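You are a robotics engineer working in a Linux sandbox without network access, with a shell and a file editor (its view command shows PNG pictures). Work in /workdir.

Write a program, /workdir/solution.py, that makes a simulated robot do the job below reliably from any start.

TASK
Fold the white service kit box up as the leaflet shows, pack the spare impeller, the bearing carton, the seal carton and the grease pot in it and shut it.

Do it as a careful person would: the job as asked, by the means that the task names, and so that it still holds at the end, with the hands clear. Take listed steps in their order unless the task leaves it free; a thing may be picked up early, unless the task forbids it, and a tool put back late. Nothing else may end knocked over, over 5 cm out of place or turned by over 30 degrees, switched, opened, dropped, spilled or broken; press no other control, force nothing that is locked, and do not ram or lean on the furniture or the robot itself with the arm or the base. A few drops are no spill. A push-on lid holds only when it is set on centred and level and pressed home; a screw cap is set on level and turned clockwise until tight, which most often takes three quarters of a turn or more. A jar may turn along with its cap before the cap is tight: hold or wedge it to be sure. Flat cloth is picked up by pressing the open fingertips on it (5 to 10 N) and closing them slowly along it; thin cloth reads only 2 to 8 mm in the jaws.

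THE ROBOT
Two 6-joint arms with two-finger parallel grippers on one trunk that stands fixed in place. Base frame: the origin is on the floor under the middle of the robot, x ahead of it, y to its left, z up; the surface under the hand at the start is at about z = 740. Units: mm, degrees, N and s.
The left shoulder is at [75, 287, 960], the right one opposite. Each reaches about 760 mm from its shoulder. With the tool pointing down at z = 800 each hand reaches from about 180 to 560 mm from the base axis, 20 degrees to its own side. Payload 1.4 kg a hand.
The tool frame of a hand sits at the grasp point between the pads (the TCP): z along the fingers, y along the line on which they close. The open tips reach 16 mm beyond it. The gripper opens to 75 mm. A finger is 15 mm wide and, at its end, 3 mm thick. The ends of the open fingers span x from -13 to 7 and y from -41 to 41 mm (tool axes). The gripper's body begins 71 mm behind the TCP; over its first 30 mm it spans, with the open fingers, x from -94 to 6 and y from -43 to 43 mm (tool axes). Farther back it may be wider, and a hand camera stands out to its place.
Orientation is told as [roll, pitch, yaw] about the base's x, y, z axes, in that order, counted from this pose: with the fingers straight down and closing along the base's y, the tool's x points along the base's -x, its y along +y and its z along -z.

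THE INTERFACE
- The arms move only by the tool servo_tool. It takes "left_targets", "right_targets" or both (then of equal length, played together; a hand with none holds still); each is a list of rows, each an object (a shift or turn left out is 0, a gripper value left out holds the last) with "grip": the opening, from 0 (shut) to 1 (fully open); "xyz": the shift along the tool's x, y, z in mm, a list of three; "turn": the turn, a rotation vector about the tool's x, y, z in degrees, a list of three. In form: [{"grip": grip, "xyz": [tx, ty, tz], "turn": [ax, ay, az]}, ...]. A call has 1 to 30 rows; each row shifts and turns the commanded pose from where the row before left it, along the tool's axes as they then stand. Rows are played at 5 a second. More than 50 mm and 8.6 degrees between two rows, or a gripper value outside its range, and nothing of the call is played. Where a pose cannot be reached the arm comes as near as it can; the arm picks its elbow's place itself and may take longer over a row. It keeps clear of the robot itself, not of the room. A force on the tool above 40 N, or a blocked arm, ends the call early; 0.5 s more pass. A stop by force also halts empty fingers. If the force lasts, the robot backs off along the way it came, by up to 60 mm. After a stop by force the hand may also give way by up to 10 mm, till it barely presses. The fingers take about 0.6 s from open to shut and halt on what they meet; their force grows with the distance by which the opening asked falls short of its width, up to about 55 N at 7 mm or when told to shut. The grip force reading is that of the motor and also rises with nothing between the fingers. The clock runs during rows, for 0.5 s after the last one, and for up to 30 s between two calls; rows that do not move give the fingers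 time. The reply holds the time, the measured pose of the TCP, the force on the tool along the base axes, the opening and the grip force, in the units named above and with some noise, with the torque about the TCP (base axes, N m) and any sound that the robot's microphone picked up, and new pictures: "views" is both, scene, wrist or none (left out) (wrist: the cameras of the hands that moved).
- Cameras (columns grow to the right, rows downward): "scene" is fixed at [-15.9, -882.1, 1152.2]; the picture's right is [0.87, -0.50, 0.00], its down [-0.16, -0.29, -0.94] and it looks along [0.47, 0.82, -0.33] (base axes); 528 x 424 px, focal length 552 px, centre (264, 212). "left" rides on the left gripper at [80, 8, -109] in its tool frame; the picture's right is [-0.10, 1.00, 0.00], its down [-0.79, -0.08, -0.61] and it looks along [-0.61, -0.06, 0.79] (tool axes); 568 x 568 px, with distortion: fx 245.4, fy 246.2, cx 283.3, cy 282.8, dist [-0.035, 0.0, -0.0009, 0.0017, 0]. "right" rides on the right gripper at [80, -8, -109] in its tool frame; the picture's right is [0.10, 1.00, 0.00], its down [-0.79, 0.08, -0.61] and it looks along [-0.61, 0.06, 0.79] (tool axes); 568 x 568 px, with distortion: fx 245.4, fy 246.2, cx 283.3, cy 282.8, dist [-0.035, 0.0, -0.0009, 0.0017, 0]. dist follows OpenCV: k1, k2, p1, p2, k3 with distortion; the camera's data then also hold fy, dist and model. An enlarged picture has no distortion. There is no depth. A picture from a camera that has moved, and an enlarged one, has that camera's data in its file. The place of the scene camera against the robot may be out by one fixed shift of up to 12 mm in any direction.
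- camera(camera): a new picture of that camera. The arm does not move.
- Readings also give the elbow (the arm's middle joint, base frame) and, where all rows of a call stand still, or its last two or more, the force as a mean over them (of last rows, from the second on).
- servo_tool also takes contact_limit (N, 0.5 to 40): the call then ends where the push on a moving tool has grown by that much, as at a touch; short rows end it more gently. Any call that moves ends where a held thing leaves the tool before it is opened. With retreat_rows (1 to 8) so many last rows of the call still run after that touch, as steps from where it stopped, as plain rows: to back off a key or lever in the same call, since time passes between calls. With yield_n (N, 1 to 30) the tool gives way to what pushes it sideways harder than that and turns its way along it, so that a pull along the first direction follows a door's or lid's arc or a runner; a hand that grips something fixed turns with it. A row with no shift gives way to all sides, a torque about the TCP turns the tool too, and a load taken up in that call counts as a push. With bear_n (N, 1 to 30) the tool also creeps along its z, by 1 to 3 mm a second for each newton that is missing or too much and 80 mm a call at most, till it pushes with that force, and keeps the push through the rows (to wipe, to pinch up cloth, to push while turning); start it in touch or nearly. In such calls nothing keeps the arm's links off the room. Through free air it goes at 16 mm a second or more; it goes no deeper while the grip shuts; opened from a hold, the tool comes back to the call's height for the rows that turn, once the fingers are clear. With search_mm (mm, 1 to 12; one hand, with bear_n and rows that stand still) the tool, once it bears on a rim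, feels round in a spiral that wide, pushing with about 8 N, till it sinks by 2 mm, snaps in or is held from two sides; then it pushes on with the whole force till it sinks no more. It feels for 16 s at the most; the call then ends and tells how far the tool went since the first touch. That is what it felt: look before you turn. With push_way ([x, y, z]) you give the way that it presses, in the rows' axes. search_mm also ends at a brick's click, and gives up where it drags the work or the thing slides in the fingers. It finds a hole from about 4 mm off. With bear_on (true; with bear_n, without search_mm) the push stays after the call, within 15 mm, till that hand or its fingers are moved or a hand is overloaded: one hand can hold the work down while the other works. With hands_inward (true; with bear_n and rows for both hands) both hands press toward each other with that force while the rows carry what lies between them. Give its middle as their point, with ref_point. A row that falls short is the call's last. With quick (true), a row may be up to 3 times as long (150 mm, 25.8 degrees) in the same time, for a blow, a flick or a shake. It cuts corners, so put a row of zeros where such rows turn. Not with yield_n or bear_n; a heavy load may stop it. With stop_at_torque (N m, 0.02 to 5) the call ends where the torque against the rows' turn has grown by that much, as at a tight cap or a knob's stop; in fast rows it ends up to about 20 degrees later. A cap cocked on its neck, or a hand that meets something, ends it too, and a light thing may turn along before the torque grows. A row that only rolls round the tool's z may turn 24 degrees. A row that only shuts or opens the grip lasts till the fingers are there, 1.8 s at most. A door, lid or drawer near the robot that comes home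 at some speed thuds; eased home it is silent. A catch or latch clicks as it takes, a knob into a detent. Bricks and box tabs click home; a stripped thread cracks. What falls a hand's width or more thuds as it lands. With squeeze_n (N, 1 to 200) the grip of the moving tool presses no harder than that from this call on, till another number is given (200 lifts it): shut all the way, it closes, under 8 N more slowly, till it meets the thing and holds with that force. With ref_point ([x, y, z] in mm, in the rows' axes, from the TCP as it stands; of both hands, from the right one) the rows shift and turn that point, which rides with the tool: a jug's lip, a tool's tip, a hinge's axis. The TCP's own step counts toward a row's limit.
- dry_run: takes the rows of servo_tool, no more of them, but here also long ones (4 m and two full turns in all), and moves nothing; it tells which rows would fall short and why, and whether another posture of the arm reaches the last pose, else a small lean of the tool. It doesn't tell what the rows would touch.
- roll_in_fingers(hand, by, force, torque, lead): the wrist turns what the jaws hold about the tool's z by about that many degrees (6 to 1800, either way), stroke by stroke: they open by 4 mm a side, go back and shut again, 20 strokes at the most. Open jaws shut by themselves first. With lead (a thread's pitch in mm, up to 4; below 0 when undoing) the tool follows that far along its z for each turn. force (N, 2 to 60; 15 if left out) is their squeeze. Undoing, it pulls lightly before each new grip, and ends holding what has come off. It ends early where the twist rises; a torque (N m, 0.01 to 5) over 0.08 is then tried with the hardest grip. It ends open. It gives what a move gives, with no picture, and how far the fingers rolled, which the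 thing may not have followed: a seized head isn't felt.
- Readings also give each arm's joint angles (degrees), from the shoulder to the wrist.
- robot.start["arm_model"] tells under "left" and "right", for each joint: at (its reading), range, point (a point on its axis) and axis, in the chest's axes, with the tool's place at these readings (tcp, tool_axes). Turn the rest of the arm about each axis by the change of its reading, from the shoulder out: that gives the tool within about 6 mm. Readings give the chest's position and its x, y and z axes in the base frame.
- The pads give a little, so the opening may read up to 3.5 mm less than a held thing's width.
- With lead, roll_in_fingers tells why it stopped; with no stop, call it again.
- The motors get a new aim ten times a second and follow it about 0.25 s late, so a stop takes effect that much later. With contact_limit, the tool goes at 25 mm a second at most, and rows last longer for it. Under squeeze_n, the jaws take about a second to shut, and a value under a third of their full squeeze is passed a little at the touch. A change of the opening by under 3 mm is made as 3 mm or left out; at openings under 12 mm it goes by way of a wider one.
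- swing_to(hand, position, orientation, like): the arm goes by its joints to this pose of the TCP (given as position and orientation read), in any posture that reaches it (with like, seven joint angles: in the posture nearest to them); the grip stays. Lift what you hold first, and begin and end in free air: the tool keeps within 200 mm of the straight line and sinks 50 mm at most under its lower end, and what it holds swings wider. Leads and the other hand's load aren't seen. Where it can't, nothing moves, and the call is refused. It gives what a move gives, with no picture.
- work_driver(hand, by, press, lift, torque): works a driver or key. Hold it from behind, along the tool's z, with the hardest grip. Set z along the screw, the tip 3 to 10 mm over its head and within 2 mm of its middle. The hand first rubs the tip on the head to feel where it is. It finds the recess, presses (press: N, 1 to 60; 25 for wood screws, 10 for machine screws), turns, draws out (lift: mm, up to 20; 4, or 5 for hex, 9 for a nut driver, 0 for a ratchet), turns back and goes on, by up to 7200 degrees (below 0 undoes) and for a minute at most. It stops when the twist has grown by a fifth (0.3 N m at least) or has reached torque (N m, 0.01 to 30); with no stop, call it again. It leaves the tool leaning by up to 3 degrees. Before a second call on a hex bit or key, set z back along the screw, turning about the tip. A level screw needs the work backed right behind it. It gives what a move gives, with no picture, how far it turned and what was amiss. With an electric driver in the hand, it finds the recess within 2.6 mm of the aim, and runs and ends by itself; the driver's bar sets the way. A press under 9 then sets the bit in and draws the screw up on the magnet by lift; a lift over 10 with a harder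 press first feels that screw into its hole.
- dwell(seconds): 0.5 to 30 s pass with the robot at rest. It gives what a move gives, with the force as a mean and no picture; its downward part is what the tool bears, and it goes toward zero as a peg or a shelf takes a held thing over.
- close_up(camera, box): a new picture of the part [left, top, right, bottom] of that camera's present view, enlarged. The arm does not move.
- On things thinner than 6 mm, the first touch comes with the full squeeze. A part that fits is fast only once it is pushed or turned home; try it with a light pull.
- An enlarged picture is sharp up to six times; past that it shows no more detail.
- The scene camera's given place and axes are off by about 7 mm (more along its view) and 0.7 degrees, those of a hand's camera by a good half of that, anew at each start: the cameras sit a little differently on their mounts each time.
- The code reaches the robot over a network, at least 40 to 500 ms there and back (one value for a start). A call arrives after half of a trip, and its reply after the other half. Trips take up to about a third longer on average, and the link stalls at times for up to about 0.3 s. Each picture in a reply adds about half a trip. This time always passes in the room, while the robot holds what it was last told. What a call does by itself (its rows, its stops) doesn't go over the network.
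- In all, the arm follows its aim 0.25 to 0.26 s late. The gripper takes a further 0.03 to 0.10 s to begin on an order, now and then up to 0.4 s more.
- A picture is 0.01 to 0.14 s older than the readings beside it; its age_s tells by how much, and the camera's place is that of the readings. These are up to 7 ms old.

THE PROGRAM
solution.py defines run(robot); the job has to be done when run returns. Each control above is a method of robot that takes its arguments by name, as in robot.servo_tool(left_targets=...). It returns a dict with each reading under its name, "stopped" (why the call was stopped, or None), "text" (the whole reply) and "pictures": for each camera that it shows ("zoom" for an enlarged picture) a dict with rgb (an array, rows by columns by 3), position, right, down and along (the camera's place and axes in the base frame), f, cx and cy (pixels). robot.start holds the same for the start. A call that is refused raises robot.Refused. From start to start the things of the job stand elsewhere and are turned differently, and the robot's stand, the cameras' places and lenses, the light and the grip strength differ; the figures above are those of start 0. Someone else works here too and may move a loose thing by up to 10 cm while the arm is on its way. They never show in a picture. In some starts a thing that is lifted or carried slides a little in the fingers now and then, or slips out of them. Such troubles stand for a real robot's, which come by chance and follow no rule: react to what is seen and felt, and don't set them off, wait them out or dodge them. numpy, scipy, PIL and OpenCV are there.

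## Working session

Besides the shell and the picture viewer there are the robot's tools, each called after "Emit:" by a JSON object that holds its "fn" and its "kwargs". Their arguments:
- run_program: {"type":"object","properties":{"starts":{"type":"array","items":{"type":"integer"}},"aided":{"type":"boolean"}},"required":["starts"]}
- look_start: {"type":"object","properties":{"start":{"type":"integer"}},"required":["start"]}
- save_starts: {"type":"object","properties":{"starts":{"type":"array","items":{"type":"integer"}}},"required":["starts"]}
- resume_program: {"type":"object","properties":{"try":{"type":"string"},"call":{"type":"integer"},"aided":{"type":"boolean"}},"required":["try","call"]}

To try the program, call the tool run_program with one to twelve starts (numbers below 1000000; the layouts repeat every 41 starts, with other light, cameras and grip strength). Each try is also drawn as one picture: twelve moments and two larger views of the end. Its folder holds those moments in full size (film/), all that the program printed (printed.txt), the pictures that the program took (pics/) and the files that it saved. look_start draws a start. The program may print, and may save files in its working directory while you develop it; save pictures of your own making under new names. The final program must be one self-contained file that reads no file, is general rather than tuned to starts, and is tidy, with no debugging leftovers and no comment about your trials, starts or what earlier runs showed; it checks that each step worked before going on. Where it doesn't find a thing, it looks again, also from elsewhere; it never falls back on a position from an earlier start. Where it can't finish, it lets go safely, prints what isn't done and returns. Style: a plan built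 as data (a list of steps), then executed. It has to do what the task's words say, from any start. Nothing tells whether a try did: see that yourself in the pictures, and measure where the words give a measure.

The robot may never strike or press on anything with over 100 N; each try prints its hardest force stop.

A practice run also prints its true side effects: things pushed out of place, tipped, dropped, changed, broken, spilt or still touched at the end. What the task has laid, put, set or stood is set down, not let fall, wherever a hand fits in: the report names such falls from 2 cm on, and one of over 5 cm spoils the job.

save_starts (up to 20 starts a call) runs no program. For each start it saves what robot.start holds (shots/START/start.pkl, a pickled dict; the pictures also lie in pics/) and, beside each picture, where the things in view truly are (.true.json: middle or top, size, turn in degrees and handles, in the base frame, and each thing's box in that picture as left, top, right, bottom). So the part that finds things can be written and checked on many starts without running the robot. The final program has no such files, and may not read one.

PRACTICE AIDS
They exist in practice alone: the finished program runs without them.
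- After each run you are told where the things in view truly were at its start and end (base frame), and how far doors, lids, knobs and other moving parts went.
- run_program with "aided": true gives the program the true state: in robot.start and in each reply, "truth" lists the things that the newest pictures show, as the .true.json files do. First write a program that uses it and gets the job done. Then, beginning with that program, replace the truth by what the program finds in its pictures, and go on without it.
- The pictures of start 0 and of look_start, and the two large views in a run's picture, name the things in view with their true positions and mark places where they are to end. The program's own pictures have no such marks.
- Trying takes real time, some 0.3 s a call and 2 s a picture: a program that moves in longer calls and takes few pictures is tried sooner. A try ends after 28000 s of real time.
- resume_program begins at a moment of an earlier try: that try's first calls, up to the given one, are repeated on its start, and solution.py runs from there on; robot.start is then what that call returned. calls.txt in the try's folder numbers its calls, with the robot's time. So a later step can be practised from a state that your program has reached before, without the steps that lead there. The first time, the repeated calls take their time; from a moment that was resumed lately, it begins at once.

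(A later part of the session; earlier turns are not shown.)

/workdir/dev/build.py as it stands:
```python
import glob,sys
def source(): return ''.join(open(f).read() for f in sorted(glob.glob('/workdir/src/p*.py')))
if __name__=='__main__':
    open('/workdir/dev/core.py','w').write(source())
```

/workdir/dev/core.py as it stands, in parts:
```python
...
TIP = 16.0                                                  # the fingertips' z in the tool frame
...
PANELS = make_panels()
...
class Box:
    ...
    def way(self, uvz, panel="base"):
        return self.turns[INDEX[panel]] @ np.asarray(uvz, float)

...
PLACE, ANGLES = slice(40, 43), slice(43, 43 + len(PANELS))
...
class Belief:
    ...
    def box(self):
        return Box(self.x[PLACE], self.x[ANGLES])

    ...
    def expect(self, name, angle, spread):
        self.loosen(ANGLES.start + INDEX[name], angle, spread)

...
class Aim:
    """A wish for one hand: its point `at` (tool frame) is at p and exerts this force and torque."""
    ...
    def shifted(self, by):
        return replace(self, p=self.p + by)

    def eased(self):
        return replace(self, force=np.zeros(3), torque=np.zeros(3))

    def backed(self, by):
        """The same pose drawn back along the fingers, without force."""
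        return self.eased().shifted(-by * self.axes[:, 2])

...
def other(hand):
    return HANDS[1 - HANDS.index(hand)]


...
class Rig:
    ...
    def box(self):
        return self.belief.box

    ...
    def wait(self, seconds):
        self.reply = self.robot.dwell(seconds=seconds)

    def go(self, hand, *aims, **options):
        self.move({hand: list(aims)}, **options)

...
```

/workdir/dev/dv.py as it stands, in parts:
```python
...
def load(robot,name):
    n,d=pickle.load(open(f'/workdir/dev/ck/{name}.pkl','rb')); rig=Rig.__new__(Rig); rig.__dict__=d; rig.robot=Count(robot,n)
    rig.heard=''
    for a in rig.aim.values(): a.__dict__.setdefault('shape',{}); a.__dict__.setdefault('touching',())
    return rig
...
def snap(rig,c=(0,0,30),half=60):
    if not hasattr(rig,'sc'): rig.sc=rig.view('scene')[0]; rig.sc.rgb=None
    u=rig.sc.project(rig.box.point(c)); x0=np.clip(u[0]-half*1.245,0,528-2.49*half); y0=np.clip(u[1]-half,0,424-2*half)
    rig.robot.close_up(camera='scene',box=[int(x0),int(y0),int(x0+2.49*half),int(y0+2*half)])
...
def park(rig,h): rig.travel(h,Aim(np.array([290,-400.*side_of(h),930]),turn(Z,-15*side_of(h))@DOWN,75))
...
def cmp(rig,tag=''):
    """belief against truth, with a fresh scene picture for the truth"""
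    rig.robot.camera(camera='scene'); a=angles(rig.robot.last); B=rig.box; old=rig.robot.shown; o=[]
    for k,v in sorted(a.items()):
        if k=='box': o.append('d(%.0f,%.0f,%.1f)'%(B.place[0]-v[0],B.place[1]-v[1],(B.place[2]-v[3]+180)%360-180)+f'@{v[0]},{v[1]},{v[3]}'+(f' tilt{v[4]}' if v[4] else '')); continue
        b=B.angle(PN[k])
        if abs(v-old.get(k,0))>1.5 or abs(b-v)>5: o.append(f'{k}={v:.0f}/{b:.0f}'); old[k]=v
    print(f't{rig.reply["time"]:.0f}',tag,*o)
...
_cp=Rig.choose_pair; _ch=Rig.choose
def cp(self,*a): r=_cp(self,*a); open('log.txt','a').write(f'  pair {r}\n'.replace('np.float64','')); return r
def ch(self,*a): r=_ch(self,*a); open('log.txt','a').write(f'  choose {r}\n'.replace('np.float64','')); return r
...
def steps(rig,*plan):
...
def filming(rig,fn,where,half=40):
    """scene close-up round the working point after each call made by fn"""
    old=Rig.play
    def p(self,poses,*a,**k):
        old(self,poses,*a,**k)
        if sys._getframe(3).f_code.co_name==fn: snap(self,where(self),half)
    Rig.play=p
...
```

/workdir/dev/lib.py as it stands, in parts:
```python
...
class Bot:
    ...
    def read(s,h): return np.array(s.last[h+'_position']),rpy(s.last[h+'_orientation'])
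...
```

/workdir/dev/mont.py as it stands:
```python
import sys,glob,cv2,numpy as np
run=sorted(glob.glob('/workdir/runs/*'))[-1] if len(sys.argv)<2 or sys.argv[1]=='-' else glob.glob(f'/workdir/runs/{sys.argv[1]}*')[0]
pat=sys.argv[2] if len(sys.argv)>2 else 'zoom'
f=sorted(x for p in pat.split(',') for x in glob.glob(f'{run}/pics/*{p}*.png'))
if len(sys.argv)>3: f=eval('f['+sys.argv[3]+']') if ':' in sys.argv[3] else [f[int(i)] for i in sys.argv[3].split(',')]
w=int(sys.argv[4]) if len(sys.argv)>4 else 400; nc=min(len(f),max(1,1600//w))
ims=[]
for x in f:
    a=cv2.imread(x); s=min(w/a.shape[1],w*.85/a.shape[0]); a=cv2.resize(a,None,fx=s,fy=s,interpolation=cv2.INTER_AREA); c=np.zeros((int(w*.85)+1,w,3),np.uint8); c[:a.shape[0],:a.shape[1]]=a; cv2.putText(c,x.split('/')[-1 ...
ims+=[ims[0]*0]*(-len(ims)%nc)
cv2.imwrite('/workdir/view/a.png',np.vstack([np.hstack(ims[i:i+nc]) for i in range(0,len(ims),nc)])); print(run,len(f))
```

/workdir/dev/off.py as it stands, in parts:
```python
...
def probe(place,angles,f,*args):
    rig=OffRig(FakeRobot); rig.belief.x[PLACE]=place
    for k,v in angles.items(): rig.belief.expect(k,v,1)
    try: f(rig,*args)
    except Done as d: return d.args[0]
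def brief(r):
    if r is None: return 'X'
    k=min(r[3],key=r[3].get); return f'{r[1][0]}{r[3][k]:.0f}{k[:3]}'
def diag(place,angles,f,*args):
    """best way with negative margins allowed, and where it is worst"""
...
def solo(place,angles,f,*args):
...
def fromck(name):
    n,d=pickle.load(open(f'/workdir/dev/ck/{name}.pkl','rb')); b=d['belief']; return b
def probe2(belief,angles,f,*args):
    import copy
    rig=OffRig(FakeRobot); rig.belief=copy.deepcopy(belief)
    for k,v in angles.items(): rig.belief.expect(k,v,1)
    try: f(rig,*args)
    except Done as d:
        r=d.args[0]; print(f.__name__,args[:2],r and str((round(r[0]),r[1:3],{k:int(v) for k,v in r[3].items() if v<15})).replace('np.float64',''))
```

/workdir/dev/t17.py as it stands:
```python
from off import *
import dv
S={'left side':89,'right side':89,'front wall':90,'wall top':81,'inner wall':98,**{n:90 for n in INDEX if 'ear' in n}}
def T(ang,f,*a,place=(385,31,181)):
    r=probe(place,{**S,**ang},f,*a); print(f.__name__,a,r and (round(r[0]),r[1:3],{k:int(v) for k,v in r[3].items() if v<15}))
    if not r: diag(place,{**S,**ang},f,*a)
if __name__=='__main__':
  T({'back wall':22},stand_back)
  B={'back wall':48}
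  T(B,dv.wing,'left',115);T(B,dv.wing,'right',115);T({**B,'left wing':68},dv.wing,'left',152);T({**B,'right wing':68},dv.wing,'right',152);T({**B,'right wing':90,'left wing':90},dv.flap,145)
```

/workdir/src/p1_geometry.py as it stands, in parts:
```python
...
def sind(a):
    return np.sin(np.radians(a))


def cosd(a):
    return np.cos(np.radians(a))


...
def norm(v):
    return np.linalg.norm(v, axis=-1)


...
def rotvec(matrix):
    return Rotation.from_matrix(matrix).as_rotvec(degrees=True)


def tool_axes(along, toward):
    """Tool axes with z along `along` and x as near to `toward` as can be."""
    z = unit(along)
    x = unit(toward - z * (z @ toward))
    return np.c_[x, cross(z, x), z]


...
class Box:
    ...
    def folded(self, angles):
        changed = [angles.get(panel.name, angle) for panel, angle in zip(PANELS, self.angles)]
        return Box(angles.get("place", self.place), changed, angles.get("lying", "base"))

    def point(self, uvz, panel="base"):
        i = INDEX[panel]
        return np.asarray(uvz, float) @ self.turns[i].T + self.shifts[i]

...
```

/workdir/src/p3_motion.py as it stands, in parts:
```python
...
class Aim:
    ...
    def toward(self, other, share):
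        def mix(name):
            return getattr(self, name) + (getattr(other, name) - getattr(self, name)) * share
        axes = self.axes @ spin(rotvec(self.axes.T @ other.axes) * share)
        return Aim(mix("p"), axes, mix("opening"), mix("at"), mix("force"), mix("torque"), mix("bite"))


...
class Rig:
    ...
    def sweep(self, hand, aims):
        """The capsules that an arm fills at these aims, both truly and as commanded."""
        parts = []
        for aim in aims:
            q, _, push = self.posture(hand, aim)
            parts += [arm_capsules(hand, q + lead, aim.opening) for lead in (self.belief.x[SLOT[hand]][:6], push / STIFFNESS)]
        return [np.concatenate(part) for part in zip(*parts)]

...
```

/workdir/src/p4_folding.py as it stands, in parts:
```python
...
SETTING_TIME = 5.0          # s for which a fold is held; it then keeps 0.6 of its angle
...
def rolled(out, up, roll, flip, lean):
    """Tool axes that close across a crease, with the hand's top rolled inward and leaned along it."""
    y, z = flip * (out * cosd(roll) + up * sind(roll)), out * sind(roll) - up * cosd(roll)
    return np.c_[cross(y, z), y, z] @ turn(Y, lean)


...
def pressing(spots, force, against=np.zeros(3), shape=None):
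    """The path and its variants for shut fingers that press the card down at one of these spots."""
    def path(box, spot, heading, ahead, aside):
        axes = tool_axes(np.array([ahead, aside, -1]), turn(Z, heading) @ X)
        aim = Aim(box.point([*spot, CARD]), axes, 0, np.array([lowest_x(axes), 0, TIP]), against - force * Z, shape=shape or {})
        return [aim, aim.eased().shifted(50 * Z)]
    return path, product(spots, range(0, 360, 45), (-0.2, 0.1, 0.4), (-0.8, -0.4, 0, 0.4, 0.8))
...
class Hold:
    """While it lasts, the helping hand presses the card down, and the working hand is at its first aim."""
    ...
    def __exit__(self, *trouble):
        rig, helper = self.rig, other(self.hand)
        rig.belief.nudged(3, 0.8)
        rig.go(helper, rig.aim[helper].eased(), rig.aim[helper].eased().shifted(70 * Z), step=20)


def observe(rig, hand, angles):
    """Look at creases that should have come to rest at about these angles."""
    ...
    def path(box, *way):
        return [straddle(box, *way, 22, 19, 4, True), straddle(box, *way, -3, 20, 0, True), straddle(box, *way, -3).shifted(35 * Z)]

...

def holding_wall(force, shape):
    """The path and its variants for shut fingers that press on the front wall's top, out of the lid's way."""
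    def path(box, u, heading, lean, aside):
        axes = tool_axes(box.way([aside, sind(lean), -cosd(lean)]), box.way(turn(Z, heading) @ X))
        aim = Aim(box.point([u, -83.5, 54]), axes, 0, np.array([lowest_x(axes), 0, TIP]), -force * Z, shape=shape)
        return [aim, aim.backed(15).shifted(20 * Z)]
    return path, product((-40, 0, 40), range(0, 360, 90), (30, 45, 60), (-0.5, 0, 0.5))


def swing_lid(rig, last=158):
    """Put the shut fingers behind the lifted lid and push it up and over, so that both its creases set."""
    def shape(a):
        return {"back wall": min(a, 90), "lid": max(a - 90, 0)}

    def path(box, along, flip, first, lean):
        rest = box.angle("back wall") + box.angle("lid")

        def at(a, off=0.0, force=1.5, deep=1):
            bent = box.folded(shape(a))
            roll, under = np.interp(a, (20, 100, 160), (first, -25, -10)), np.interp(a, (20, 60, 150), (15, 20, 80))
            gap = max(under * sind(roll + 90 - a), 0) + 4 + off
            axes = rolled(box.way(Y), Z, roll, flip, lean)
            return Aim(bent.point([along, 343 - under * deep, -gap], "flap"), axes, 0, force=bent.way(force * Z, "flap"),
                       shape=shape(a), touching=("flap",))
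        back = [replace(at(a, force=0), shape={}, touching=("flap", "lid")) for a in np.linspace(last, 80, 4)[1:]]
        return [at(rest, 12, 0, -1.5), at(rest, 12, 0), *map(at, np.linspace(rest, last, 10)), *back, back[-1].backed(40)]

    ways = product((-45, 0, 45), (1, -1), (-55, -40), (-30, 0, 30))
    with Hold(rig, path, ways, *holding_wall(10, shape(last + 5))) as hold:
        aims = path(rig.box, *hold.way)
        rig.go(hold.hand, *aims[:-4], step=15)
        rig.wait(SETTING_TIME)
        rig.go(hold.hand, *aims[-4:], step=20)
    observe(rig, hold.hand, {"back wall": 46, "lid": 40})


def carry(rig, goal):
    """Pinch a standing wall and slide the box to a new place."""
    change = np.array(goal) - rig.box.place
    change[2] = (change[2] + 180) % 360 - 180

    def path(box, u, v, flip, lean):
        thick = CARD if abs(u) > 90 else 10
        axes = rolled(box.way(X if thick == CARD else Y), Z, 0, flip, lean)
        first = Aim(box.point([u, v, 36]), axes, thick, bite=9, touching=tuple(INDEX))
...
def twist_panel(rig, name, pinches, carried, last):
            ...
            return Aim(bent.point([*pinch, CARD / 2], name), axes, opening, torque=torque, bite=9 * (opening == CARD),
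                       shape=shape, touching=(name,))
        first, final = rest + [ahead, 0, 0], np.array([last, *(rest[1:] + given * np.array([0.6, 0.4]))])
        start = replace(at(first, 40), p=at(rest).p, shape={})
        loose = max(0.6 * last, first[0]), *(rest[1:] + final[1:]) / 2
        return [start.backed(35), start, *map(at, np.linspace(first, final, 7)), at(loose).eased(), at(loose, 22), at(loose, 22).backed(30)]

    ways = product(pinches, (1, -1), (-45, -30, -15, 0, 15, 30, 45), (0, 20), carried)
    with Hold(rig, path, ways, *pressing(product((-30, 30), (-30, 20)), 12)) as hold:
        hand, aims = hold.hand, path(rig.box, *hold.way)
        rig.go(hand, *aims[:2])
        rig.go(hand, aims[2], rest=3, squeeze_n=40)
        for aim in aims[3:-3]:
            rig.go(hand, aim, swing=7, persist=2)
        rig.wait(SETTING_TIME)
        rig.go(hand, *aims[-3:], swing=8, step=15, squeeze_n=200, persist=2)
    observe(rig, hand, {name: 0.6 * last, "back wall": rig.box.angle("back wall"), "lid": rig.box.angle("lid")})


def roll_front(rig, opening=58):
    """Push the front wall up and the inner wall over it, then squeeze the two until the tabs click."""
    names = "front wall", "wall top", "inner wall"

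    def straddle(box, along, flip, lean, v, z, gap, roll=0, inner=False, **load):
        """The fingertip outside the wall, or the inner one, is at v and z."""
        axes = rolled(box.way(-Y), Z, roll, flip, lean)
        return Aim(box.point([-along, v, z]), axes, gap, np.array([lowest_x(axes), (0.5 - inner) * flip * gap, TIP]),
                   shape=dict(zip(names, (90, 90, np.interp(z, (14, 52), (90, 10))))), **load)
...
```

```bash
cd /workdir && dev/ls | head -40; python3 dev/mont.py - zoom -1: 520
```

```text
  pair ('right', (-45, -1, -40, -30), (-40, 0, 60, -0.5))
317 r@-78,7,135 e-33,34,30 F0,-11,-9 w0/42 box428,71,784,-159,30 BW=91 LID=15 LBE=109 RBE=109
319 r@-26,144,255 e-1,-3,4 F0,1,0 w0/43 box400,53,744,-176,2 LID=7 RW=1
  choose ('left', (-30, -83.2, -1, -30))
326 l@-27,-80,34 e3,3,-2 F-2,1,-1 w30/0
327 l@-30,-79,35 e0,4,-1 F-3,1,0 w9/37 box407,37,742,179,0 IW=100
328 l@-86,-33,35 e1,3,-1 F-3,1,-1 w9/37 box419,25,742,142,0
329 l@-12,-79,72 e-2,4,1 F1,0,1 w30/0
  pair ('right', ((-123, 274), -1, 0, 0, 20), ((30, 20), 135, 0.1, 0))
340 r@-119,232,120 e4,-1,1 F0,-1,-1 w40/0
341 r@-121,231,120 e2,-1,1 F0,-2,-2 w2/33
342 r@-118,216,136 e2,-1,0 F0,1,3 w2/34 LW=24 BW=41
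343 r@-110,201,151 e2,-1,1 F0,1,4 w2/34 LW=50 BW=44
344 r@-98,189,160 e1,-1,1 F0,0,2 w2/34 LW=75 BW=47
345 r@-85,179,166 e1,-2,2 F1,2,3 w2/34 LW=101 BW=50
346 r@-72,174,168 e1,-3,2 F2,3,2 w2/34 LW=126 BW=52
347 r@-65,177,166 e0,0,1 F2,3,1 w2/33 LW=150 FL=-15 BW=54 LID=5
349 r@-93,204,190 e-2,-5,7 F-1,1,1 w22/0 BW=41 LW=89 FL=-4
/workdir/runs/062_start0 1
```

View /workdir/view/a.png

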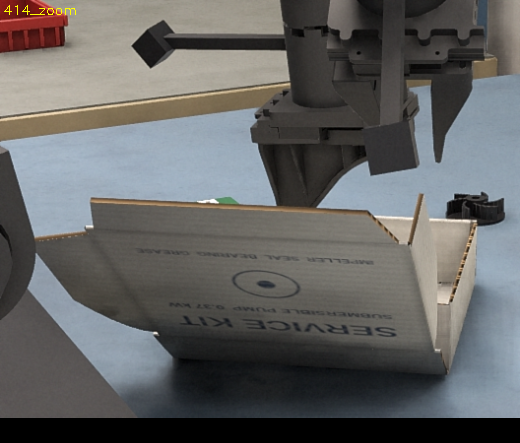

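```bash
cd /workdir
python3 - <<'E'
p='src/p4_folding.py'; s=open(p).read()
a=s.index('def holding_wall'); b=s.index('def swing_lid')
s=s[:a]+s[b:]
s=s.replace("*holding_wall(10, shape(last + 5))","*pressing(product((-45, 0, 45), (-40, -25)), 14, shape=shape(last + 3))")
open(p,'w').write(s)
E
python3 dev/build.py; cd dev; python3 -c "
from t17 import *
for a in (135,145,155): T({'back wall':22},swing_lid,a)
" | sed 's/np.float64//g'; cat > t18.py <<'E'
from t17 import *
from multiprocessing import Pool
def row(a):
    pl,B=a; B={**S,**B}; W={**B,'right wing':90,'left wing':90}
    return f'{pl} {B["back wall"]},{B.get("lid",0)} '+' '.join([solo(pl,B,dv.wing,'right',152),'|',solo(pl,B,dv.wing,'left',152),'|',solo(pl,W,dv.flap,150),brief(probe(pl,W,dv.flap,150))])
if __name__=='__main__':
    J=[((x,y,w),B) for B in ({'back wall':43,'lid':30},) for y in (0,80) for x in (410,440) for w in (140,155,170)]
    for r in Pool(2).imap(row,J): print(r)
E
python3 t18.py; rm log.txt
```

```text
swing_lid (135,) None
135 (-21, 'l', (-45, -1, -40, -30), {'joints': (-21, 15)}) (33, 'r', (-45, -1, -40, -30), {}) H (-1, 'l', ((45, -25), 270, 0.1, -0.4), {'joints': (-1, 1)}) (0, 'r', ((45, -25), 0, 0.4, 0), {'joints': (0, 1)})
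swing_lid (145,) None
145 (-21, 'l', (-45, -1, -40, -30), {'joints': (-21, 15)}) (32, 'r', (-45, -1, -40, -30), {}) H (-1, 'l', ((45, -25), 270, 0.1, -0.4), {'joints': (-1, 1)}) (0, 'r', ((45, -25), 0, 0.4, 0), {'joints': (0, 1)})
swing_lid (155,) None
155 (-21, 'l', (-45, -1, -40, -30), {'joints': (-21, 15)}) (32, 'r', (-45, -1, -40, -30), {}) H (-1, 'l', ((45, -25), 270, 0.1, -0.4), {'joints': (-1, 1)}) (0, 'r', ((45, -25), 0, 0.4, 0), {'joints': (0, 1)})
(410, 0, 140) 43,30 X        | r9car    | X        X
(410, 0, 155) 43,30 r4bod    | r9car    | X        X
(410, 0, 170) 43,30 r7joi    | X        | X        X
(440, 0, 140) 43,30 r9car    | r9car    | l1joi    X
(440, 0, 155) 43,30 r9car    | r9car    | l3bod    X
(440, 0, 170) 43,30 r3joi    | X        | X        X
(410, 80, 140) 43,30 X        | r9car    | X        X
(410, 80, 155) 43,30 r6bod    | r9car    | l6bod    X
(410, 80, 170) 43,30 r9car    | X        | l7bod    X
(440, 80, 140) 43,30 r9car    | r9car    | l16joi   X
(440, 80, 155) 43,30 r9car    | r9car    | l8joi    X
(440, 80, 170) 43,30 r9car    | X        | l8car    X
```

```bash
cd /workdir && sed -i 's/        return \[aim, aim.eased().shifted(50 \* Z)\]/        return [aim, replace(aim.eased().shifted(50 * Z), shape={})]/' src/p4_folding.py && python3 dev/build.py; cd dev; python3 -c "
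from t17 import *
for a in (135,145,155): T({'back wall':22},swing_lid,a)
" | sed 's/np.float64//g'; cat > t18.py <<'E'
from t17 import *
from multiprocessing import Pool
def row(a):
    pl,B=a; B={**S,**B}; W={**B,'right wing':90,'left wing':90}
    return f'{pl} {B["back wall"]},{B.get("lid",0)} '+' '.join([brief(probe(pl,W,dv.flap,t,(0,-20,-40,-60))) for t in (150,130,110)])
if __name__=='__main__':
    J=[((x,y,w),B) for B in ({'back wall':43,'lid':30},) for y in (0,80) for x in (380,430) for w in (150,180,210)]
    for r in Pool(2).imap(row,J): print(r)
E
python3 t18.py; rm log.txt
```

```text
swing_lid (135,) (2, ('right', ((45, -1, -40, -30), ((-45, -40), 90, -0.2, -0.8))), {'body': 13, 'Hlag': 14, 'Hcard': 4})
swing_lid (145,) None
145 (-21, 'l', (-45, -1, -40, -30), {'joints': (-21, 15)}) (32, 'r', (-45, -1, -40, -30), {}) H (-1, 'l', ((45, -25), 270, 0.1, -0.4), {'joints': (-1, 1)}) (0, 'r', ((45, -25), 0, 0.1, -0.4), {'joints': (0, 0)})
swing_lid (155,) None
155 (-21, 'l', (-45, -1, -40, -30), {'joints': (-21, 15)}) (32, 'r', (-45, -1, -40, -30), {}) H (-1, 'l', ((45, -25), 270, 0.1, -0.4), {'joints': (-1, 1)}) (0, 'r', ((45, -25), 0, 0.1, -0.4), {'joints': (0, 0)})
(380, 0, 150) 43,30 X r3joi r13joi
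(380, 0, 180) 43,30 X r19car r25Hlo
(380, 0, 210) 43,30 r16Hjo r24Hlo r25Hlo
(430, 0, 150) 43,30 X r10joi r17bod
(430, 0, 180) 43,30 r8car r21gap r23Hlo
(430, 0, 210) 43,30 r8car r14car r23Hlo
(380, 80, 150) 43,30 X X r6joi
(380, 80, 180) 43,30 X r19car r25twi
(380, 80, 210) 43,30 r8car r25twi r25twi
(430, 80, 150) 43,30 X r3joi r12joi
(430, 80, 180) 43,30 X r19car r25twi
(430, 80, 210) 43,30 r8car r19car r25twi
```

```bash
cd /workdir && python3 - <<'E'
p='src/p4_folding.py'; s=open(p).read()
s=s.replace('''        rig.go(helper, rig.aim[helper].eased(), rig.aim[helper].eased().shifted(70 * Z), step=20)


def observe''','''        rig.go(helper, rig.aim[helper].eased(), rig.aim[helper].backed(75), step=20)


def observe''')
s=s.replace("return [aim, replace(aim.eased().shifted(50 * Z), shape={})]","return [aim, aim.backed(55)]")
a=s.index('    ways = product((-45, 0, 45), (1, -1), (-55, -40), (-30, 0, 30))'); b=s.index('def carry')
s=s[:a]+'''    ways = product((-45, 0, 45), (1, -1), (-55, -40), (-30, 0, 30))
    with Hold(rig, path, ways, *pressing(product((-45, 0, 45), (-40, -25)), 14, shape=shape(125))) as hold:
        hand, aims = hold.hand, path(rig.box, *hold.way)
        rig.go(hand, *aims[:9], step=15)
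    for name, angle in shape(125).items():
        rig.belief.expect(name, angle, 10)
    rig.park(other(hand))
    rig.go(hand, *aims[9:-4], step=15)
    rig.wait(SETTING_TIME)
    rig.go(hand, *aims[-4:], step=20)
    observe(rig, hand, {"back wall": 46, "lid": 40})


'''+s[b:]
s=s.replace("*map(at, np.linspace(rest, last, 10)), *back","*map(at, np.r_[np.linspace(rest, 125, 7), np.linspace(125, last, 4)[1:]]), *back")
s=s.replace("def swing_lid(rig, last=158)","def swing_lid(rig, last=165)")
open(p,'w').write(s)
E
python3 dev/build.py; cd dev; python3 -c "
from t17 import *
T({'back wall':22},swing_lid)
" | sed 's/np.float64//g'; rm log.txt; cd ..; cat > solution.py <<'E'
import sys; sys.path.insert(0,'/workdir/dev')
from dv import *
def run(robot):
    rig=load(robot,'back')
    steps(rig,(swing_lid,),('stood',),(carry,(425,30,142)),('turned',),(wing,'left',152),(wing,'right',152),('wings',),(carry,(400,20,208)),(flap,150,(0,-20,-40,-60,-80)),('flap',)); snap(rig,(0,120,120),80)
E
```

```text
swing_lid () (1, ('right', ((45, -1, -40, -30), ((-45, -25), 90, -0.2, -0.8))), {'body': 9, 'Hlag': 12, 'Hcard': 7, 'gap': 11})
```

Emit:
{"fn": "resume_program", "kwargs": {"try": "057_start0", "call": 308, "aided": true}}

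```text
start 0: the program ran to its end; ended at 747 s after 60 calls; force stops 0; side effects: sk box is still touched; sk box right dust is still touched; picture: runs/063_start0/film.png
truly, at the start (base frame, mm): white service kit box middle [428.0, 18.0, 741.0], turned -175.0 degrees; spare impeller middle [639.0, 179.0, 749.0], turned 109.0 degrees; white service kit box inside top [428.0, 16.0, 743.0], turned -175.0 degrees; bearing carton middle [424.0, 270.0, 748.0], turned -92.0 degrees; seal carton middle [508.0, -498.0, 749.0], turned -111.0 degrees; grease pot middle [302.0, -366.0, 749.0], turned -155.0 degrees; white service kit box right lid wing middle [334.0, -213.0, 741.0], turned to 0.0 degrees (shut 90.0, open 0.0); white service kit box lid middle [446.0, -201.0, 741.0], turned to 0.0 degrees (shut 90.0, open 0.0); white service kit box lid flap middle [454.0, -303.0, 741.0], turned to 0.0 degrees (shut 90.0, open 0.0); white service kit box right back ear middle [315.0, -104.0, 741.0], turned to 0.0 degrees (shut 90.0, open 0.0); white service kit box right front ear middle [297.0, 120.0, 741.0], turned to -0.0 degrees (shut 90.0, open 0.0); white service kit box back wall middle [437.0, -94.0, 741.0], turned to -0.0 degrees (shut 90.0, open 0.0); white service kit box right side middle [306.0, 8.0, 741.0], turned to 0.0 degrees (shut 90.0, open 0.0); white service kit box left lid wing middle [557.0, -195.0, 741.0], turned to 0.0 degrees (shut 90.0, open 0.0); white service kit box front wall middle [419.0, 130.0, 741.0], turned to -0.0 degrees (shut 90.0, open 0.0); white service kit box wall top middle [416.0, 158.0, 741.0], turned to -0.0 degrees (shut 90.0, open 0.0)
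truly, at the end (base frame, mm): white service kit box middle [420.0, 26.0, 741.0], turned 142.0 degrees; spare impeller middle [639.0, 179.0, 749.0], turned 109.0 degrees; white service kit box inside top [419.0, 25.0, 743.0], turned 142.0 degrees; bearing carton middle [424.0, 270.0, 748.0], turned -92.0 degrees; seal carton middle [508.0, -498.0, 749.0], turned -111.0 degrees; grease pot middle [302.0, -366.0, 749.0], turned -155.0 degrees; white service kit box right lid wing middle [249.0, -14.0, 860.0], turned to 18.3 degrees (shut 90.0, open 0.0); white service kit box right side middle [344.0, 85.0, 767.0], turned to 89.6 degrees (shut 90.0, open 0.0); white service kit box right back ear middle [316.0, 2.0, 767.0], turned to 90.0 degrees (shut 90.0, open 0.0); white service kit box back wall middle [356.0, -58.0, 758.0], turned to 41.3 degrees (shut 90.0, open 0.0); white service kit box inner wall middle [469.0, 90.0, 769.0], turned to 98.7 degrees (shut 90.0, open 0.0); white service kit box right front ear middle [418.0, 134.0, 767.0], turned to 89.6 degrees (shut 90.0, open 0.0); white service kit box front wall middle [473.0, 95.0, 767.0], turned to 89.5 degrees (shut 90.0, open 0.0); white service kit box wall top middle [471.0, 93.0, 793.0], turned to 80.4 degrees (shut 90.0, open 0.0); white service kit box left back ear middle [424.0, -81.0, 768.0], turned to 90.0 degrees (shut 90.0, open 0.0); white service kit box left side middle [497.0, -33.0, 767.0], turned to 88.7 degrees (shut 90.0, open 0.0)
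truly, parts that move: white service kit box right lid wing turns from 90 (shut) to 0 (open) degrees: 0 at the start, 0 to 18.3 on the way, 18.3 at the end; white service kit box lid turns from 90 (shut) to 0 (open) degrees: 0 at the start, -0.8 to 75.5 on the way, 39.8 at the end; white service kit box lid flap turns from 90 (shut) to 0 (open) degrees: 0 at the start, -14.8 to 1.4 on the way, -1.4 at the end; white service kit box right back ear turns from 90 (shut) to 0 (open) degrees: 0 at the start, 0 to 90 on the way, 90 at the end; white service kit box right front ear turns from 90 (shut) to 0 (open) degrees: -0 at the start, -0 to 89.6 on the way, 89.6 at the end; white service kit box back wall turns from 90 (shut) to 0 (open) degrees: -0 at the start, -0 to 90.5 on the way, 41.3 at the end; white service kit box right side turns from 90 (shut) to 0 (open) degrees: 0 at the start, 0 to 89.7 on the way, 89.6 at the end; white service kit box left lid wing turns from 90 (shut) to 0 (open) degrees: 0 at the start, -1.4 to 150.3 on the way, 87.9 at the end
t666 swing_lid  BW=49/49 FW=90/90 IW=98/98 LBE=90/90 LID=42/43 LS=89/89 RBE=90/90 RS=90/90 WT=81/81 d(2,3,-0.6)@388,53,174
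CK stood 063_start0 call 325 t 665.5
t680 carry  d(1,3,-1.5)@421,27,143
CK turned 063_start0 call 334 t 680.1
t722 wing left BW=39/40 LFE=90/90 LID=40/40 LW=88/88 d(-0,2,-0.7)@421,27,143
ODD 366 None ['right hand out of reach, approached as far as the arm can: row 1 (row 1: the arm would meet the other arm; short by 1.0 mm and 7.0 degrees)']
ODD 367 None ['left hand out of reach, approached as far as the arm can: row 1 (row 1: the arm would meet the other arm; short by 10.0 mm and 1.0 degrees)']
TROUBLE wing ['right'] a move fell short
```

```bash
cd /workdir && grep pair runs/063_start0/log.txt
python3 - <<'E'
p='src/p3_motion.py'; s=open(p).read()
s=s.replace('''        parts = []
        for aim in aims:
            q, _, push''','''        parts, steps = [], aims[:1]
        for a, b in zip(aims, aims[1:]):
            count = int(max(norm(b.tcp - a.tcp) / 30, norm(rotvec(a.axes.T @ b.axes)) / 13)) + 1
            steps += [a.toward(b, k / count) for k in range(1, count + 1)]
        for aim in steps:
            q, _, push''')
open(p,'w').write(s)
p='src/p4_folding.py'; s=open(p).read()
s=s.replace("*pressing(product((-30, 30), (-30, 20)), 12)) as hold:\n        hand, aims = hold.hand, path(rig.box, *hold.way)\n        rig.go(hand, *aims[:2])\n        rig.go(hand, aims[2], rest=3, squeeze_n=40)","*pressing(product((-55, 0, 55), (-45, -10)), 12)) as hold:\n        hand, aims = hold.hand, path(rig.box, *hold.way)\n        rig.go(hand, *aims[:2])\n        rig.go(hand, aims[2], rest=3, squeeze_n=40)")
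open(p,'w').write(s)
E
python3 dev/build.py; cd dev; python3 -c "
from off import *
import dv
b=fromck('turned')
probe2(b,{},dv.wing,'left',152);probe2(b,{'left wing':88,'back wall':40,'lid':40},dv.wing,'right',152)
b.x[PLACE]=400,20,208
probe2(b,{'left wing':88,'right wing':88,'back wall':40,'lid':38},dv.flap,150,(0,-20,-40,-60,-80))
"; rm -f log.txt
```

```text
  pair ('right', (45, -1, -40, -30), ((0, -40), 180, 0.1, -0.4))
  pair ('right', ((-123, 274), -1, 0, 0, -20), ((30, 20), 90, -0.2, -0.4))
  pair ('right', ((123, 274), 1, 0, 20, 0), ((30, 20), 135, -0.2, -0.4))
wing ('left', 152) (-1, ('right', (((-123, 274), -1, 0, 0, -20), ((55, -45), 135, 0.1, 0))), {'joints': 1, 'card': 6})
wing ('right', 152) (5, ('right', (((123, 274), 1, 0, 20, 0), ((55, -45), 135, 0.1, -0.4))), {'card': 7})
flap (150, (0, -20, -40, -60, -80)) (5, ('right', (((40, 329), -1, -15, 0, -60), ((-55, -45), 90, -0.2, -0.4))), {'joints': 9, 'card': 13, 'gap': 14})
```

```bash
cd /workdir && cat > solution.py <<'E'
import sys; sys.path.insert(0,'/workdir/dev')
from dv import *
def run(robot):
    rig=load(robot,'turned')
    steps(rig,(wing,'left',152),(wing,'right',152),('wings',),(carry,(400,20,208)),(flap,150,(0,-20,-40,-60,-80)),('flap',)); snap(rig,(0,120,120),80)
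E
```

```text
(no output)
```

Emit:
{"fn": "resume_program", "kwargs": {"try": "063_start0", "call": 334, "aided": true}}

```text
start 0: the program ran to its end; ended at 834 s after 76 calls; force stops 0; side effects: none; picture: runs/064_start0/film.png
truly, at the start (base frame, mm): white service kit box middle [428.0, 18.0, 741.0], turned -175.0 degrees; spare impeller middle [639.0, 179.0, 749.0], turned 109.0 degrees; white service kit box inside top [428.0, 16.0, 743.0], turned -175.0 degrees; bearing carton middle [424.0, 270.0, 748.0], turned -92.0 degrees; seal carton middle [508.0, -498.0, 749.0], turned -111.0 degrees; grease pot middle [302.0, -366.0, 749.0], turned -155.0 degrees; white service kit box right lid wing middle [334.0, -213.0, 741.0], turned to 0.0 degrees (shut 90.0, open 0.0); white service kit box lid middle [446.0, -201.0, 741.0], turned to 0.0 degrees (shut 90.0, open 0.0); white service kit box lid flap middle [454.0, -303.0, 741.0], turned to 0.0 degrees (shut 90.0, open 0.0); white service kit box right back ear middle [315.0, -104.0, 741.0], turned to 0.0 degrees (shut 90.0, open 0.0); white service kit box right front ear middle [297.0, 120.0, 741.0], turned to -0.0 degrees (shut 90.0, open 0.0); white service kit box back wall middle [437.0, -94.0, 741.0], turned to -0.0 degrees (shut 90.0, open 0.0); white service kit box right side middle [306.0, 8.0, 741.0], turned to 0.0 degrees (shut 90.0, open 0.0); white service kit box left lid wing middle [557.0, -195.0, 741.0], turned to 0.0 degrees (shut 90.0, open 0.0); white service kit box front wall middle [419.0, 130.0, 741.0], turned to -0.0 degrees (shut 90.0, open 0.0); white service kit box wall top middle [416.0, 158.0, 741.0], turned to -0.0 degrees (shut 90.0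, open 0.0)
truly, at the end (base frame, mm): white service kit box middle [403.0, 19.0, 741.0], turned -151.0 degrees; spare impeller middle [639.0, 179.0, 749.0], turned 109.0 degrees; white service kit box inside top [404.0, 18.0, 743.0], turned -151.0 degrees; bearing carton middle [424.0, 270.0, 748.0], turned -92.0 degrees; seal carton middle [508.0, -498.0, 749.0], turned -111.0 degrees; grease pot middle [302.0, -366.0, 749.0], turned -155.0 degrees; white service kit box lid flap middle [515.0, -181.0, 891.0], turned to 86.5 degrees (shut 90.0, open 0.0); white service kit box left side middle [487.0, 67.0, 767.0], turned to 88.7 degrees (shut 90.0, open 0.0); white service kit box wall top middle [362.0, 92.0, 793.0], turned to 79.7 degrees (shut 90.0, open 0.0); white service kit box inner wall middle [364.0, 89.0, 769.0], turned to 99.4 degrees (shut 90.0, open 0.0); white service kit box front wall middle [360.0, 95.0, 767.0], turned to 89.5 degrees (shut 90.0, open 0.0); white service kit box right lid wing middle [409.0, -181.0, 830.0], turned to 87.8 degrees (shut 90.0, open 0.0); white service kit box lid middle [496.0, -147.0, 815.0], turned to 34.6 degrees (shut 90.0, open 0.0); white service kit box left back ear middle [503.0, -20.0, 768.0], turned to 89.9 degrees (shut 90.0, open 0.0); white service kit box right front ear middle [303.0, 59.0, 767.0], turned to 89.6 degrees (shut 90.0, open 0.0); white service kit box left lid wing middle [571.0, -90.0, 830.0], turned to 87.8 degrees (shut 90.0, open 0.0)
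truly, parts that move: white service kit box right lid wing turns from 90 (shut) to 0 (open) degrees: 0 at the start, 0 to 150.1 on the way, 87.8 at the end; white service kit box lid turns from 90 (shut) to 0 (open) degrees: 0 at the start, -0.7 to 75.5 on the way, 34.6 at the end; white service kit box lid flap turns from 90 (shut) to 0 (open) degrees: 0 at the start, -16 to 147.6 on the way, 86.5 at the end; white service kit box right back ear turns from 90 (shut) to 0 (open) degrees: 0 at the start, 0 to 90 on the way, 89.9 at the end; white service kit box right front ear turns from 90 (shut) to 0 (open) degrees: -0 at the start, -0 to 89.6 on the way, 89.6 at the end; white service kit box back wall turns from 90 (shut) to 0 (open) degrees: -0 at the start, -0 to 90.5 on the way, 41.5 at the end; white service kit box right side turns from 90 (shut) to 0 (open) degrees: 0 at the start, 0 to 89.7 on the way, 89.5 at the end; white service kit box left lid wing turns from 90 (shut) to 0 (open) degrees: 0 at the start, -1.3 to 150.4 on the way, 87.8 at the end
t721 wing left BW=40/40 FL=-5/-5 FW=90/90 IW=99/99 LFE=90/90 LID=40/40 LS=89/89 LW=88/88 RBE=90/90 RS=90/90 WT=80/80 d(1,3,-1.0)@420,27,143
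t764 wing right BW=42/40 LID=38/38 RFE=90/90 RW=88/88 d(0,0,0.0)@416,26,140
CK wings 064_start0 call 377 t 763.7
t785 carry  LBE=90/90 d(0,3,-0.4)@400,21,-152
t832 flap  FL=86/86 LID=35/35 d(0,0,0.0)@403,19,-151
CK flap 064_start0 call 409 t 832.4
```

```bash
cd /workdir
python3 - <<'E'
p='src/p4_folding.py'; s=open(p).read()
b=s.index('def roll_front')
s=s[:b]+'''def shut_lid(rig):
    """Push the lid down; the other hand's fingers stand on the front wall as a ramp that guides the flap in."""
    def ramp(box, u, lean, aside):
        axes = tool_axes(box.way([aside, sind(lean), -cosd(lean)]), box.way(Y))
        aim = Aim(box.point([u, -82.5, 54]), axes, 0, np.array([-5, 0, TIP]), -8 * Z)
        return [aim, aim.backed(50)]

    def path(box, along, flip, lean, last):
        back, lid = box.angle("back wall"), box.angle("lid")

        def at(a, force, off=0.0):
            upright = np.interp(a, (back + lid, 140), (back, 90))
            shape = {"back wall": upright, "lid": a - upright}
            bent, axes = box.folded(shape), rolled(box.way(Y), Z, np.interp(a, (75, 180), (-45, last)), flip, lean)
            return Aim(bent.point([along, 250, -off - np.interp(a, (120, 160), (4, 0))], "lid"), axes, 0,
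                       force=bent.way([0, 0.2 * force, force], "lid"), shape=shape, touching=("lid",))
        closing = [at(a, np.interp(a, (back + lid, 160), (0.5, 3))) for a in np.linspace(back + lid, 160, 7)]
        return [at(back + lid, 0, 15).backed(25), at(back + lid, 0, 15), *closing, at(165, 6), at(170, 6), at(180, 4), at(180, 12)]

    with Hold(rig, path, product((-30, 0, 30), (1, -1), (-30, 0, 30), (-30, -15)), ramp, product((-25, 0, 25), (25, 32), (-0.3, 0, 0.3))) as hold:
        hand, aims = hold.hand, path(rig.box, *hold.way)
        rig.heard = ""
        for aim in aims[:-2]:
            rig.go(hand, aim, step=8)
    for aim in aims[-2:]:
        rig.go(hand, aim, step=4, rest=2)
    rig.wait(SETTING_TIME)
    rig.go(hand, aims[-1].eased(), aims[-1].eased().shifted(25 * Z), step=5)
    rig.go(hand, aims[-1].eased().shifted(90 * Z), step=20)
    observe(rig, hand, {"back wall": 90, "lid": 90})


'''+s[b:]
open(p,'w').write(s)
E
python3 dev/build.py; cd dev; python3 -c "
from off import *
import dv
b=fromck('flap')
probe2(b,{},shut_lid)
for pl in ((390,20,180),(390,-20,180),(390,20,160)):
  b.x[PLACE]=pl; probe2(b,{},shut_lid)
"; rm -f log.txt
```

```text
shut_lid () None
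shut_lid () (7, ('right', ((-30, -1, 0, -15), (-25, 32, -0.3))), {'Hjoints': 11})
shut_lid () (3, ('right', ((-30, -1, 0, -30), (-25, 32, 0.3))), {'Hjoints': 6, 'gap': 12})
shut_lid () (12, ('right', ((0, -1, 0, -15), (25, 32, -0.3))), {})
```

```bash
cd /workdir && cat > solution.py <<'E'
import sys; sys.path.insert(0,'/workdir/dev')
from dv import *
def run(robot):
    rig=load(robot,'flap')
    steps(rig,(carry,(395,25,170)),('toshut',))
    filming(rig,'shut_lid',lambda r:(0,0,70),55)
    steps(rig,(shut_lid,)); rig.wait(20); cmp(rig); snap(rig,(0,0,70),55)
E
```

```text
(no output)
```

Emit:
{"fn": "resume_program", "kwargs": {"try": "064_start0", "call": 409, "aided": true}}

```text
start 0: the program ran to its end; ended at 881 s after 14 calls; force stops 0; side effects: none; picture: runs/065_start0/film.png
truly, at the start (base frame, mm): white service kit box middle [428.0, 18.0, 741.0], turned -175.0 degrees; spare impeller middle [639.0, 179.0, 749.0], turned 109.0 degrees; white service kit box inside top [428.0, 16.0, 743.0], turned -175.0 degrees; bearing carton middle [424.0, 270.0, 748.0], turned -92.0 degrees; seal carton middle [508.0, -498.0, 749.0], turned -111.0 degrees; grease pot middle [302.0, -366.0, 749.0], turned -155.0 degrees; white service kit box right lid wing middle [334.0, -213.0, 741.0], turned to 0.0 degrees (shut 90.0, open 0.0); white service kit box lid middle [446.0, -201.0, 741.0], turned to 0.0 degrees (shut 90.0, open 0.0); white service kit box lid flap middle [454.0, -303.0, 741.0], turned to 0.0 degrees (shut 90.0, open 0.0); white service kit box right back ear middle [315.0, -104.0, 741.0], turned to 0.0 degrees (shut 90.0, open 0.0); white service kit box right front ear middle [297.0, 120.0, 741.0], turned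 to -0.0 degrees (shut 90.0, open 0.0); white service kit box back wall middle [437.0, -94.0, 741.0], turned to -0.0 degrees (shut 90.0, open 0.0); white service kit box right side middle [306.0, 8.0, 741.0], turned to 0.0 degrees (shut 90.0, open 0.0); white service kit box left lid wing middle [557.0, -195.0, 741.0], turned to 0.0 degrees (shut 90.0, open 0.0); white service kit box front wall middle [419.0, 130.0, 741.0], turned to -0.0 degrees (shut 90.0, open 0.0); white service kit box wall top middle [416.0, 158.0, 741.0], turned to -0.0 degrees (shut 90.0, open 0.0)
truly, at the end (base frame, mm): white service kit box middle [398.0, 23.0, 741.0], turned 170.0 degrees; spare impeller middle [639.0, 179.0, 749.0], turned 109.0 degrees; white service kit box inside top [398.0, 21.0, 743.0], turned 170.0 degrees; bearing carton middle [424.0, 270.0, 748.0], turned -92.0 degrees; seal carton middle [508.0, -498.0, 749.0], turned -111.0 degrees; grease pot middle [302.0, -366.0, 749.0], turned -155.0 degrees; white service kit box wall top middle [413.0, 105.0, 793.0], turned to 79.2 degrees (shut 90.0, open 0.0); white service kit box inner wall middle [412.0, 101.0, 769.0], turned to 99.8 degrees (shut 90.0, open 0.0); white service kit box front wall middle [413.0, 108.0, 767.0], turned to 89.5 degrees (shut 90.0, open 0.0); white service kit box right front ear middle [346.0, 117.0, 767.0], turned to 89.6 degrees (shut 90.0, open 0.0); white service kit box right side middle [303.0, 40.0, 767.0], turned to 89.5 degrees (shut 90.0, open 0.0); white service kit box left side middle [493.0, 6.0, 767.0], turned to 88.7 degrees (shut 90.0, open 0.0); white service kit box right back ear middle [316.0, -47.0, 767.0], turned to 89.9 degrees (shut 90.0, open 0.0); white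 service kit box left back ear middle [451.0, -71.0, 768.0], turned to 89.9 degrees (shut 90.0, open 0.0); white service kit box lid flap middle [357.0, -207.0, 887.0], turned to 86.5 degrees (shut 90.0, open 0.0); white service kit box back wall middle [378.0, -87.0, 747.0], turned to 12.3 degrees (shut 90.0, open 0.0)
truly, parts that move: white service kit box right lid wing turns from 90 (shut) to 0 (open) degrees: 0 at the start, 0 to 150.1 on the way, 87.8 at the end; white service kit box lid turns from 90 (shut) to 0 (open) degrees: 0 at the start, 0 to 42.8 on the way, 34.6 at the end; white service kit box lid flap turns from 90 (shut) to 0 (open) degrees: 0 at the start, -16 to 147.6 on the way, 86.5 at the end; white service kit box right back ear turns from 90 (shut) to 0 (open) degrees: 0 at the start, 0 to 90 on the way, 89.9 at the end; white service kit box right front ear turns from 90 (shut) to 0 (open) degrees: -0 at the start, -0 to 89.6 on the way, 89.6 at the end; white service kit box back wall turns from 90 (shut) to 0 (open) degrees: -0 at the start, -0 to 48.3 on the way, 12.3 at the end; white service kit box right side turns from 90 (shut) to 0 (open) degrees: 0 at the start, 0 to 89.6 on the way, 89.5 at the end; white service kit box left lid wing turns from 90 (shut) to 0 (open) degrees: 0 at the start, -1.3 to 150.4 on the way, 87.8 at the end
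t858 carry  BW=12/12 FL=86/86 FW=90/89 IW=100/100 LBE=90/90 LS=89/89 RBE=90/90 RFE=90/90 RS=90/89 WT=79/79 d(-0,3,-0.9)@398,23,170
CK toshut 065_start0 call 420 t 858.2
TROUBLE shut_lid [] the arms can't do that together where the box lies
t880  d(-0,3,-0.9)@398,23,170
```

```bash
cd /workdir && python3 - <<'E'
p='src/p4_folding.py'; s=open(p).read()
s=s.replace("np.interp(a, (75, 180), (-45, last))","np.interp(a, (45, 180), (-60, last))").replace("bent.point([along, 250, -off - np.interp(a, (120, 160), (4, 0))], \"lid\")","bent.point([along, np.interp(a, (45, 100), (282, 250)), -off - np.interp(a, (45, 90, 160), (8, 4, 0))], \"lid\")")
s=s.replace("return [at(back + lid, 0, 15).backed(25), at(back + lid, 0, 15), *closing","return [at(back + lid, 0, 15).backed(35), at(back + lid, 0, 15), *closing")
open(p,'w').write(s)
E
python3 dev/build.py; cd dev; python3 -c "
from off import *
import dv
b=fromck('toshut')
probe2(b,{},shut_lid)
diag(b.x[PLACE],{p.name:a for p,a in zip(PANELS,b.x[ANGLES])},shut_lid)
"; rm -f log.txt; cd ..; cat > solution.py <<'E'
import sys; sys.path.insert(0,'/workdir/dev')
from dv import *
def run(robot):
    rig=load(robot,'toshut')
    filming(rig,'shut_lid',lambda r:(0,0,70),55)
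    steps(rig,(shut_lid,)); rig.wait(20); cmp(rig); snap(rig,(0,0,70),55)
E
```

```text
shut_lid () (11, ('right', ((0, -1, 0, -15), (25, 32, -0.3))), {})
shut_lid (-35, 'l', (-30, -1, -30, -30), {'joints': (-35, 0)}) (14, 'r', (30, -1, 0, -15), {}) H (20, 'l', (25, 32, -0.3), {}) (-14, 'r', (-25, 25, -0.3), {'joints': (-14, 1)})
```

Emit:
{"fn": "resume_program", "kwargs": {"try": "065_start0", "call": 420, "aided": true}}

```text
start 0: the program ran to its end; ended at 917 s after 30 calls; force stops 0; side effects: sk box lid is still touched; picture: runs/066_start0/film.png
truly, at the start (base frame, mm): white service kit box middle [428.0, 18.0, 741.0], turned -175.0 degrees; spare impeller middle [639.0, 179.0, 749.0], turned 109.0 degrees; white service kit box inside top [428.0, 16.0, 743.0], turned -175.0 degrees; bearing carton middle [424.0, 270.0, 748.0], turned -92.0 degrees; seal carton middle [508.0, -498.0, 749.0], turned -111.0 degrees; grease pot middle [302.0, -366.0, 749.0], turned -155.0 degrees; white service kit box right lid wing middle [334.0, -213.0, 741.0], turned to 0.0 degrees (shut 90.0, open 0.0); white service kit box lid middle [446.0, -201.0, 741.0], turned to 0.0 degrees (shut 90.0, open 0.0); white service kit box lid flap middle [454.0, -303.0, 741.0], turned to 0.0 degrees (shut 90.0, open 0.0); white service kit box right back ear middle [315.0, -104.0, 741.0], turned to 0.0 degrees (shut 90.0, open 0.0); white service kit box right front ear middle [297.0, 120.0, 741.0], turned to -0.0 degrees (shut 90.0, open 0.0); white service kit box back wall middle [437.0, -94.0, 741.0], turned to -0.0 degrees (shut 90.0, open 0.0); white service kit box right side middle [306.0, 8.0, 741.0], turned to 0.0 degrees (shut 90.0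, open 0.0); white service kit box left lid wing middle [557.0, -195.0, 741.0], turned to 0.0 degrees (shut 90.0, open 0.0); white service kit box front wall middle [419.0, 130.0, 741.0], turned to -0.0 degrees (shut 90.0, open 0.0); white service kit box wall top middle [416.0, 158.0, 741.0], turned to -0.0 degrees (shut 90.0, open 0.0)
truly, at the end (base frame, mm): white service kit box middle [404.0, 34.0, 783.0], turned 171.0 degrees; spare impeller middle [639.0, 179.0, 749.0], turned 109.0 degrees; white service kit box inside top [404.0, 33.0, 785.0], turned 171.0 degrees; seal carton middle [508.0, -498.0, 749.0], turned -111.0 degrees; grease pot middle [302.0, -366.0, 749.0], turned -155.0 degrees; white service kit box lid middle [404.0, 36.0, 911.0], turned to 57.9 degrees (shut 90.0, open 0.0); white service kit box lid flap middle [417.0, 119.0, 928.0], turned to 86.4 degrees (shut 90.0, open 0.0); white service kit box wall top middle [418.0, 131.0, 788.0], turned to 81.9 degrees (shut 90.0, open 0.0); white service kit box right lid wing middle [313.0, 62.0, 895.0], turned to 83.8 degrees (shut 90.0, open 0.0); white service kit box left lid wing middle [499.0, 34.0, 895.0], turned to 83.9 degrees (shut 90.0, open 0.0); white service kit box inner wall middle [416.0, 116.0, 768.0], turned to 97.2 degrees (shut 90.0, open 0.0); white service kit box front wall middle [417.0, 121.0, 764.0], turned to 89.5 degrees (shut 90.0, open 0.0); white service kit box back wall middle [393.0, -39.0, 850.0], turned to 67.3 degrees (shut 90.0, open 0.0); white service kit box right side middle [310.0, 60.0, 805.0], turned to 88.8 degrees (shut 90.0, open 0.0); white service kit box right back ear middle [326.0, -7.0, 840.0], turned to 111.8 degrees (shut 90.0, open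 0.0); white service kit box left back ear middle [466.0, -28.0, 840.0], turned to 111.9 degrees (shut 90.0, open 0.0)
truly, parts that move: white service kit box right lid wing turns from 90 (shut) to 0 (open) degrees: 0 at the start, 0 to 87.8 on the way, 83.8 at the end; white service kit box lid turns from 90 (shut) to 0 (open) degrees: 0 at the start, 0 to 62.8 on the way, 57.9 at the end; white service kit box lid flap turns from 90 (shut) to 0 (open) degrees: 0 at the start, 0 to 108.2 on the way, 86.4 at the end; white service kit box right back ear turns from 90 (shut) to 0 (open) degrees: 0 at the start, 0 to 118 on the way, 111.8 at the end; white service kit box right front ear turns from 90 (shut) to 0 (open) degrees: -0 at the start, -0 to -0 on the way, -0 at the end; white service kit box back wall turns from 90 (shut) to 0 (open) degrees: -0 at the start, -0 to 67.3 on the way, 67.3 at the end; white service kit box right side turns from 90 (shut) to 0 (open) degrees: 0 at the start, 0 to 89.5 on the way, 88.8 at the end; white service kit box left lid wing turns from 90 (shut) to 0 (open) degrees: 0 at the start, 0 to 87.8 on the way, 83.9 at the end
ODD 446 stopped in row 2 (right hand): the arm was blocked (hand on something outside); the commanded pose is now the measured one []
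TROUBLE shut_lid [] stopped in row 2 (right hand): the arm was blocked (hand on something outside); the commanded pose is now the measured one
t916  BW=67/12 FL=86/86 FW=90/89 IW=97/100 LBE=112/90 LID=58/35 LW=84/88 RBE=112/90 RS=89/89 RW=84/88 WT=82/79 d(-6,-8,-1.9)@404,34,171 tilt29
```

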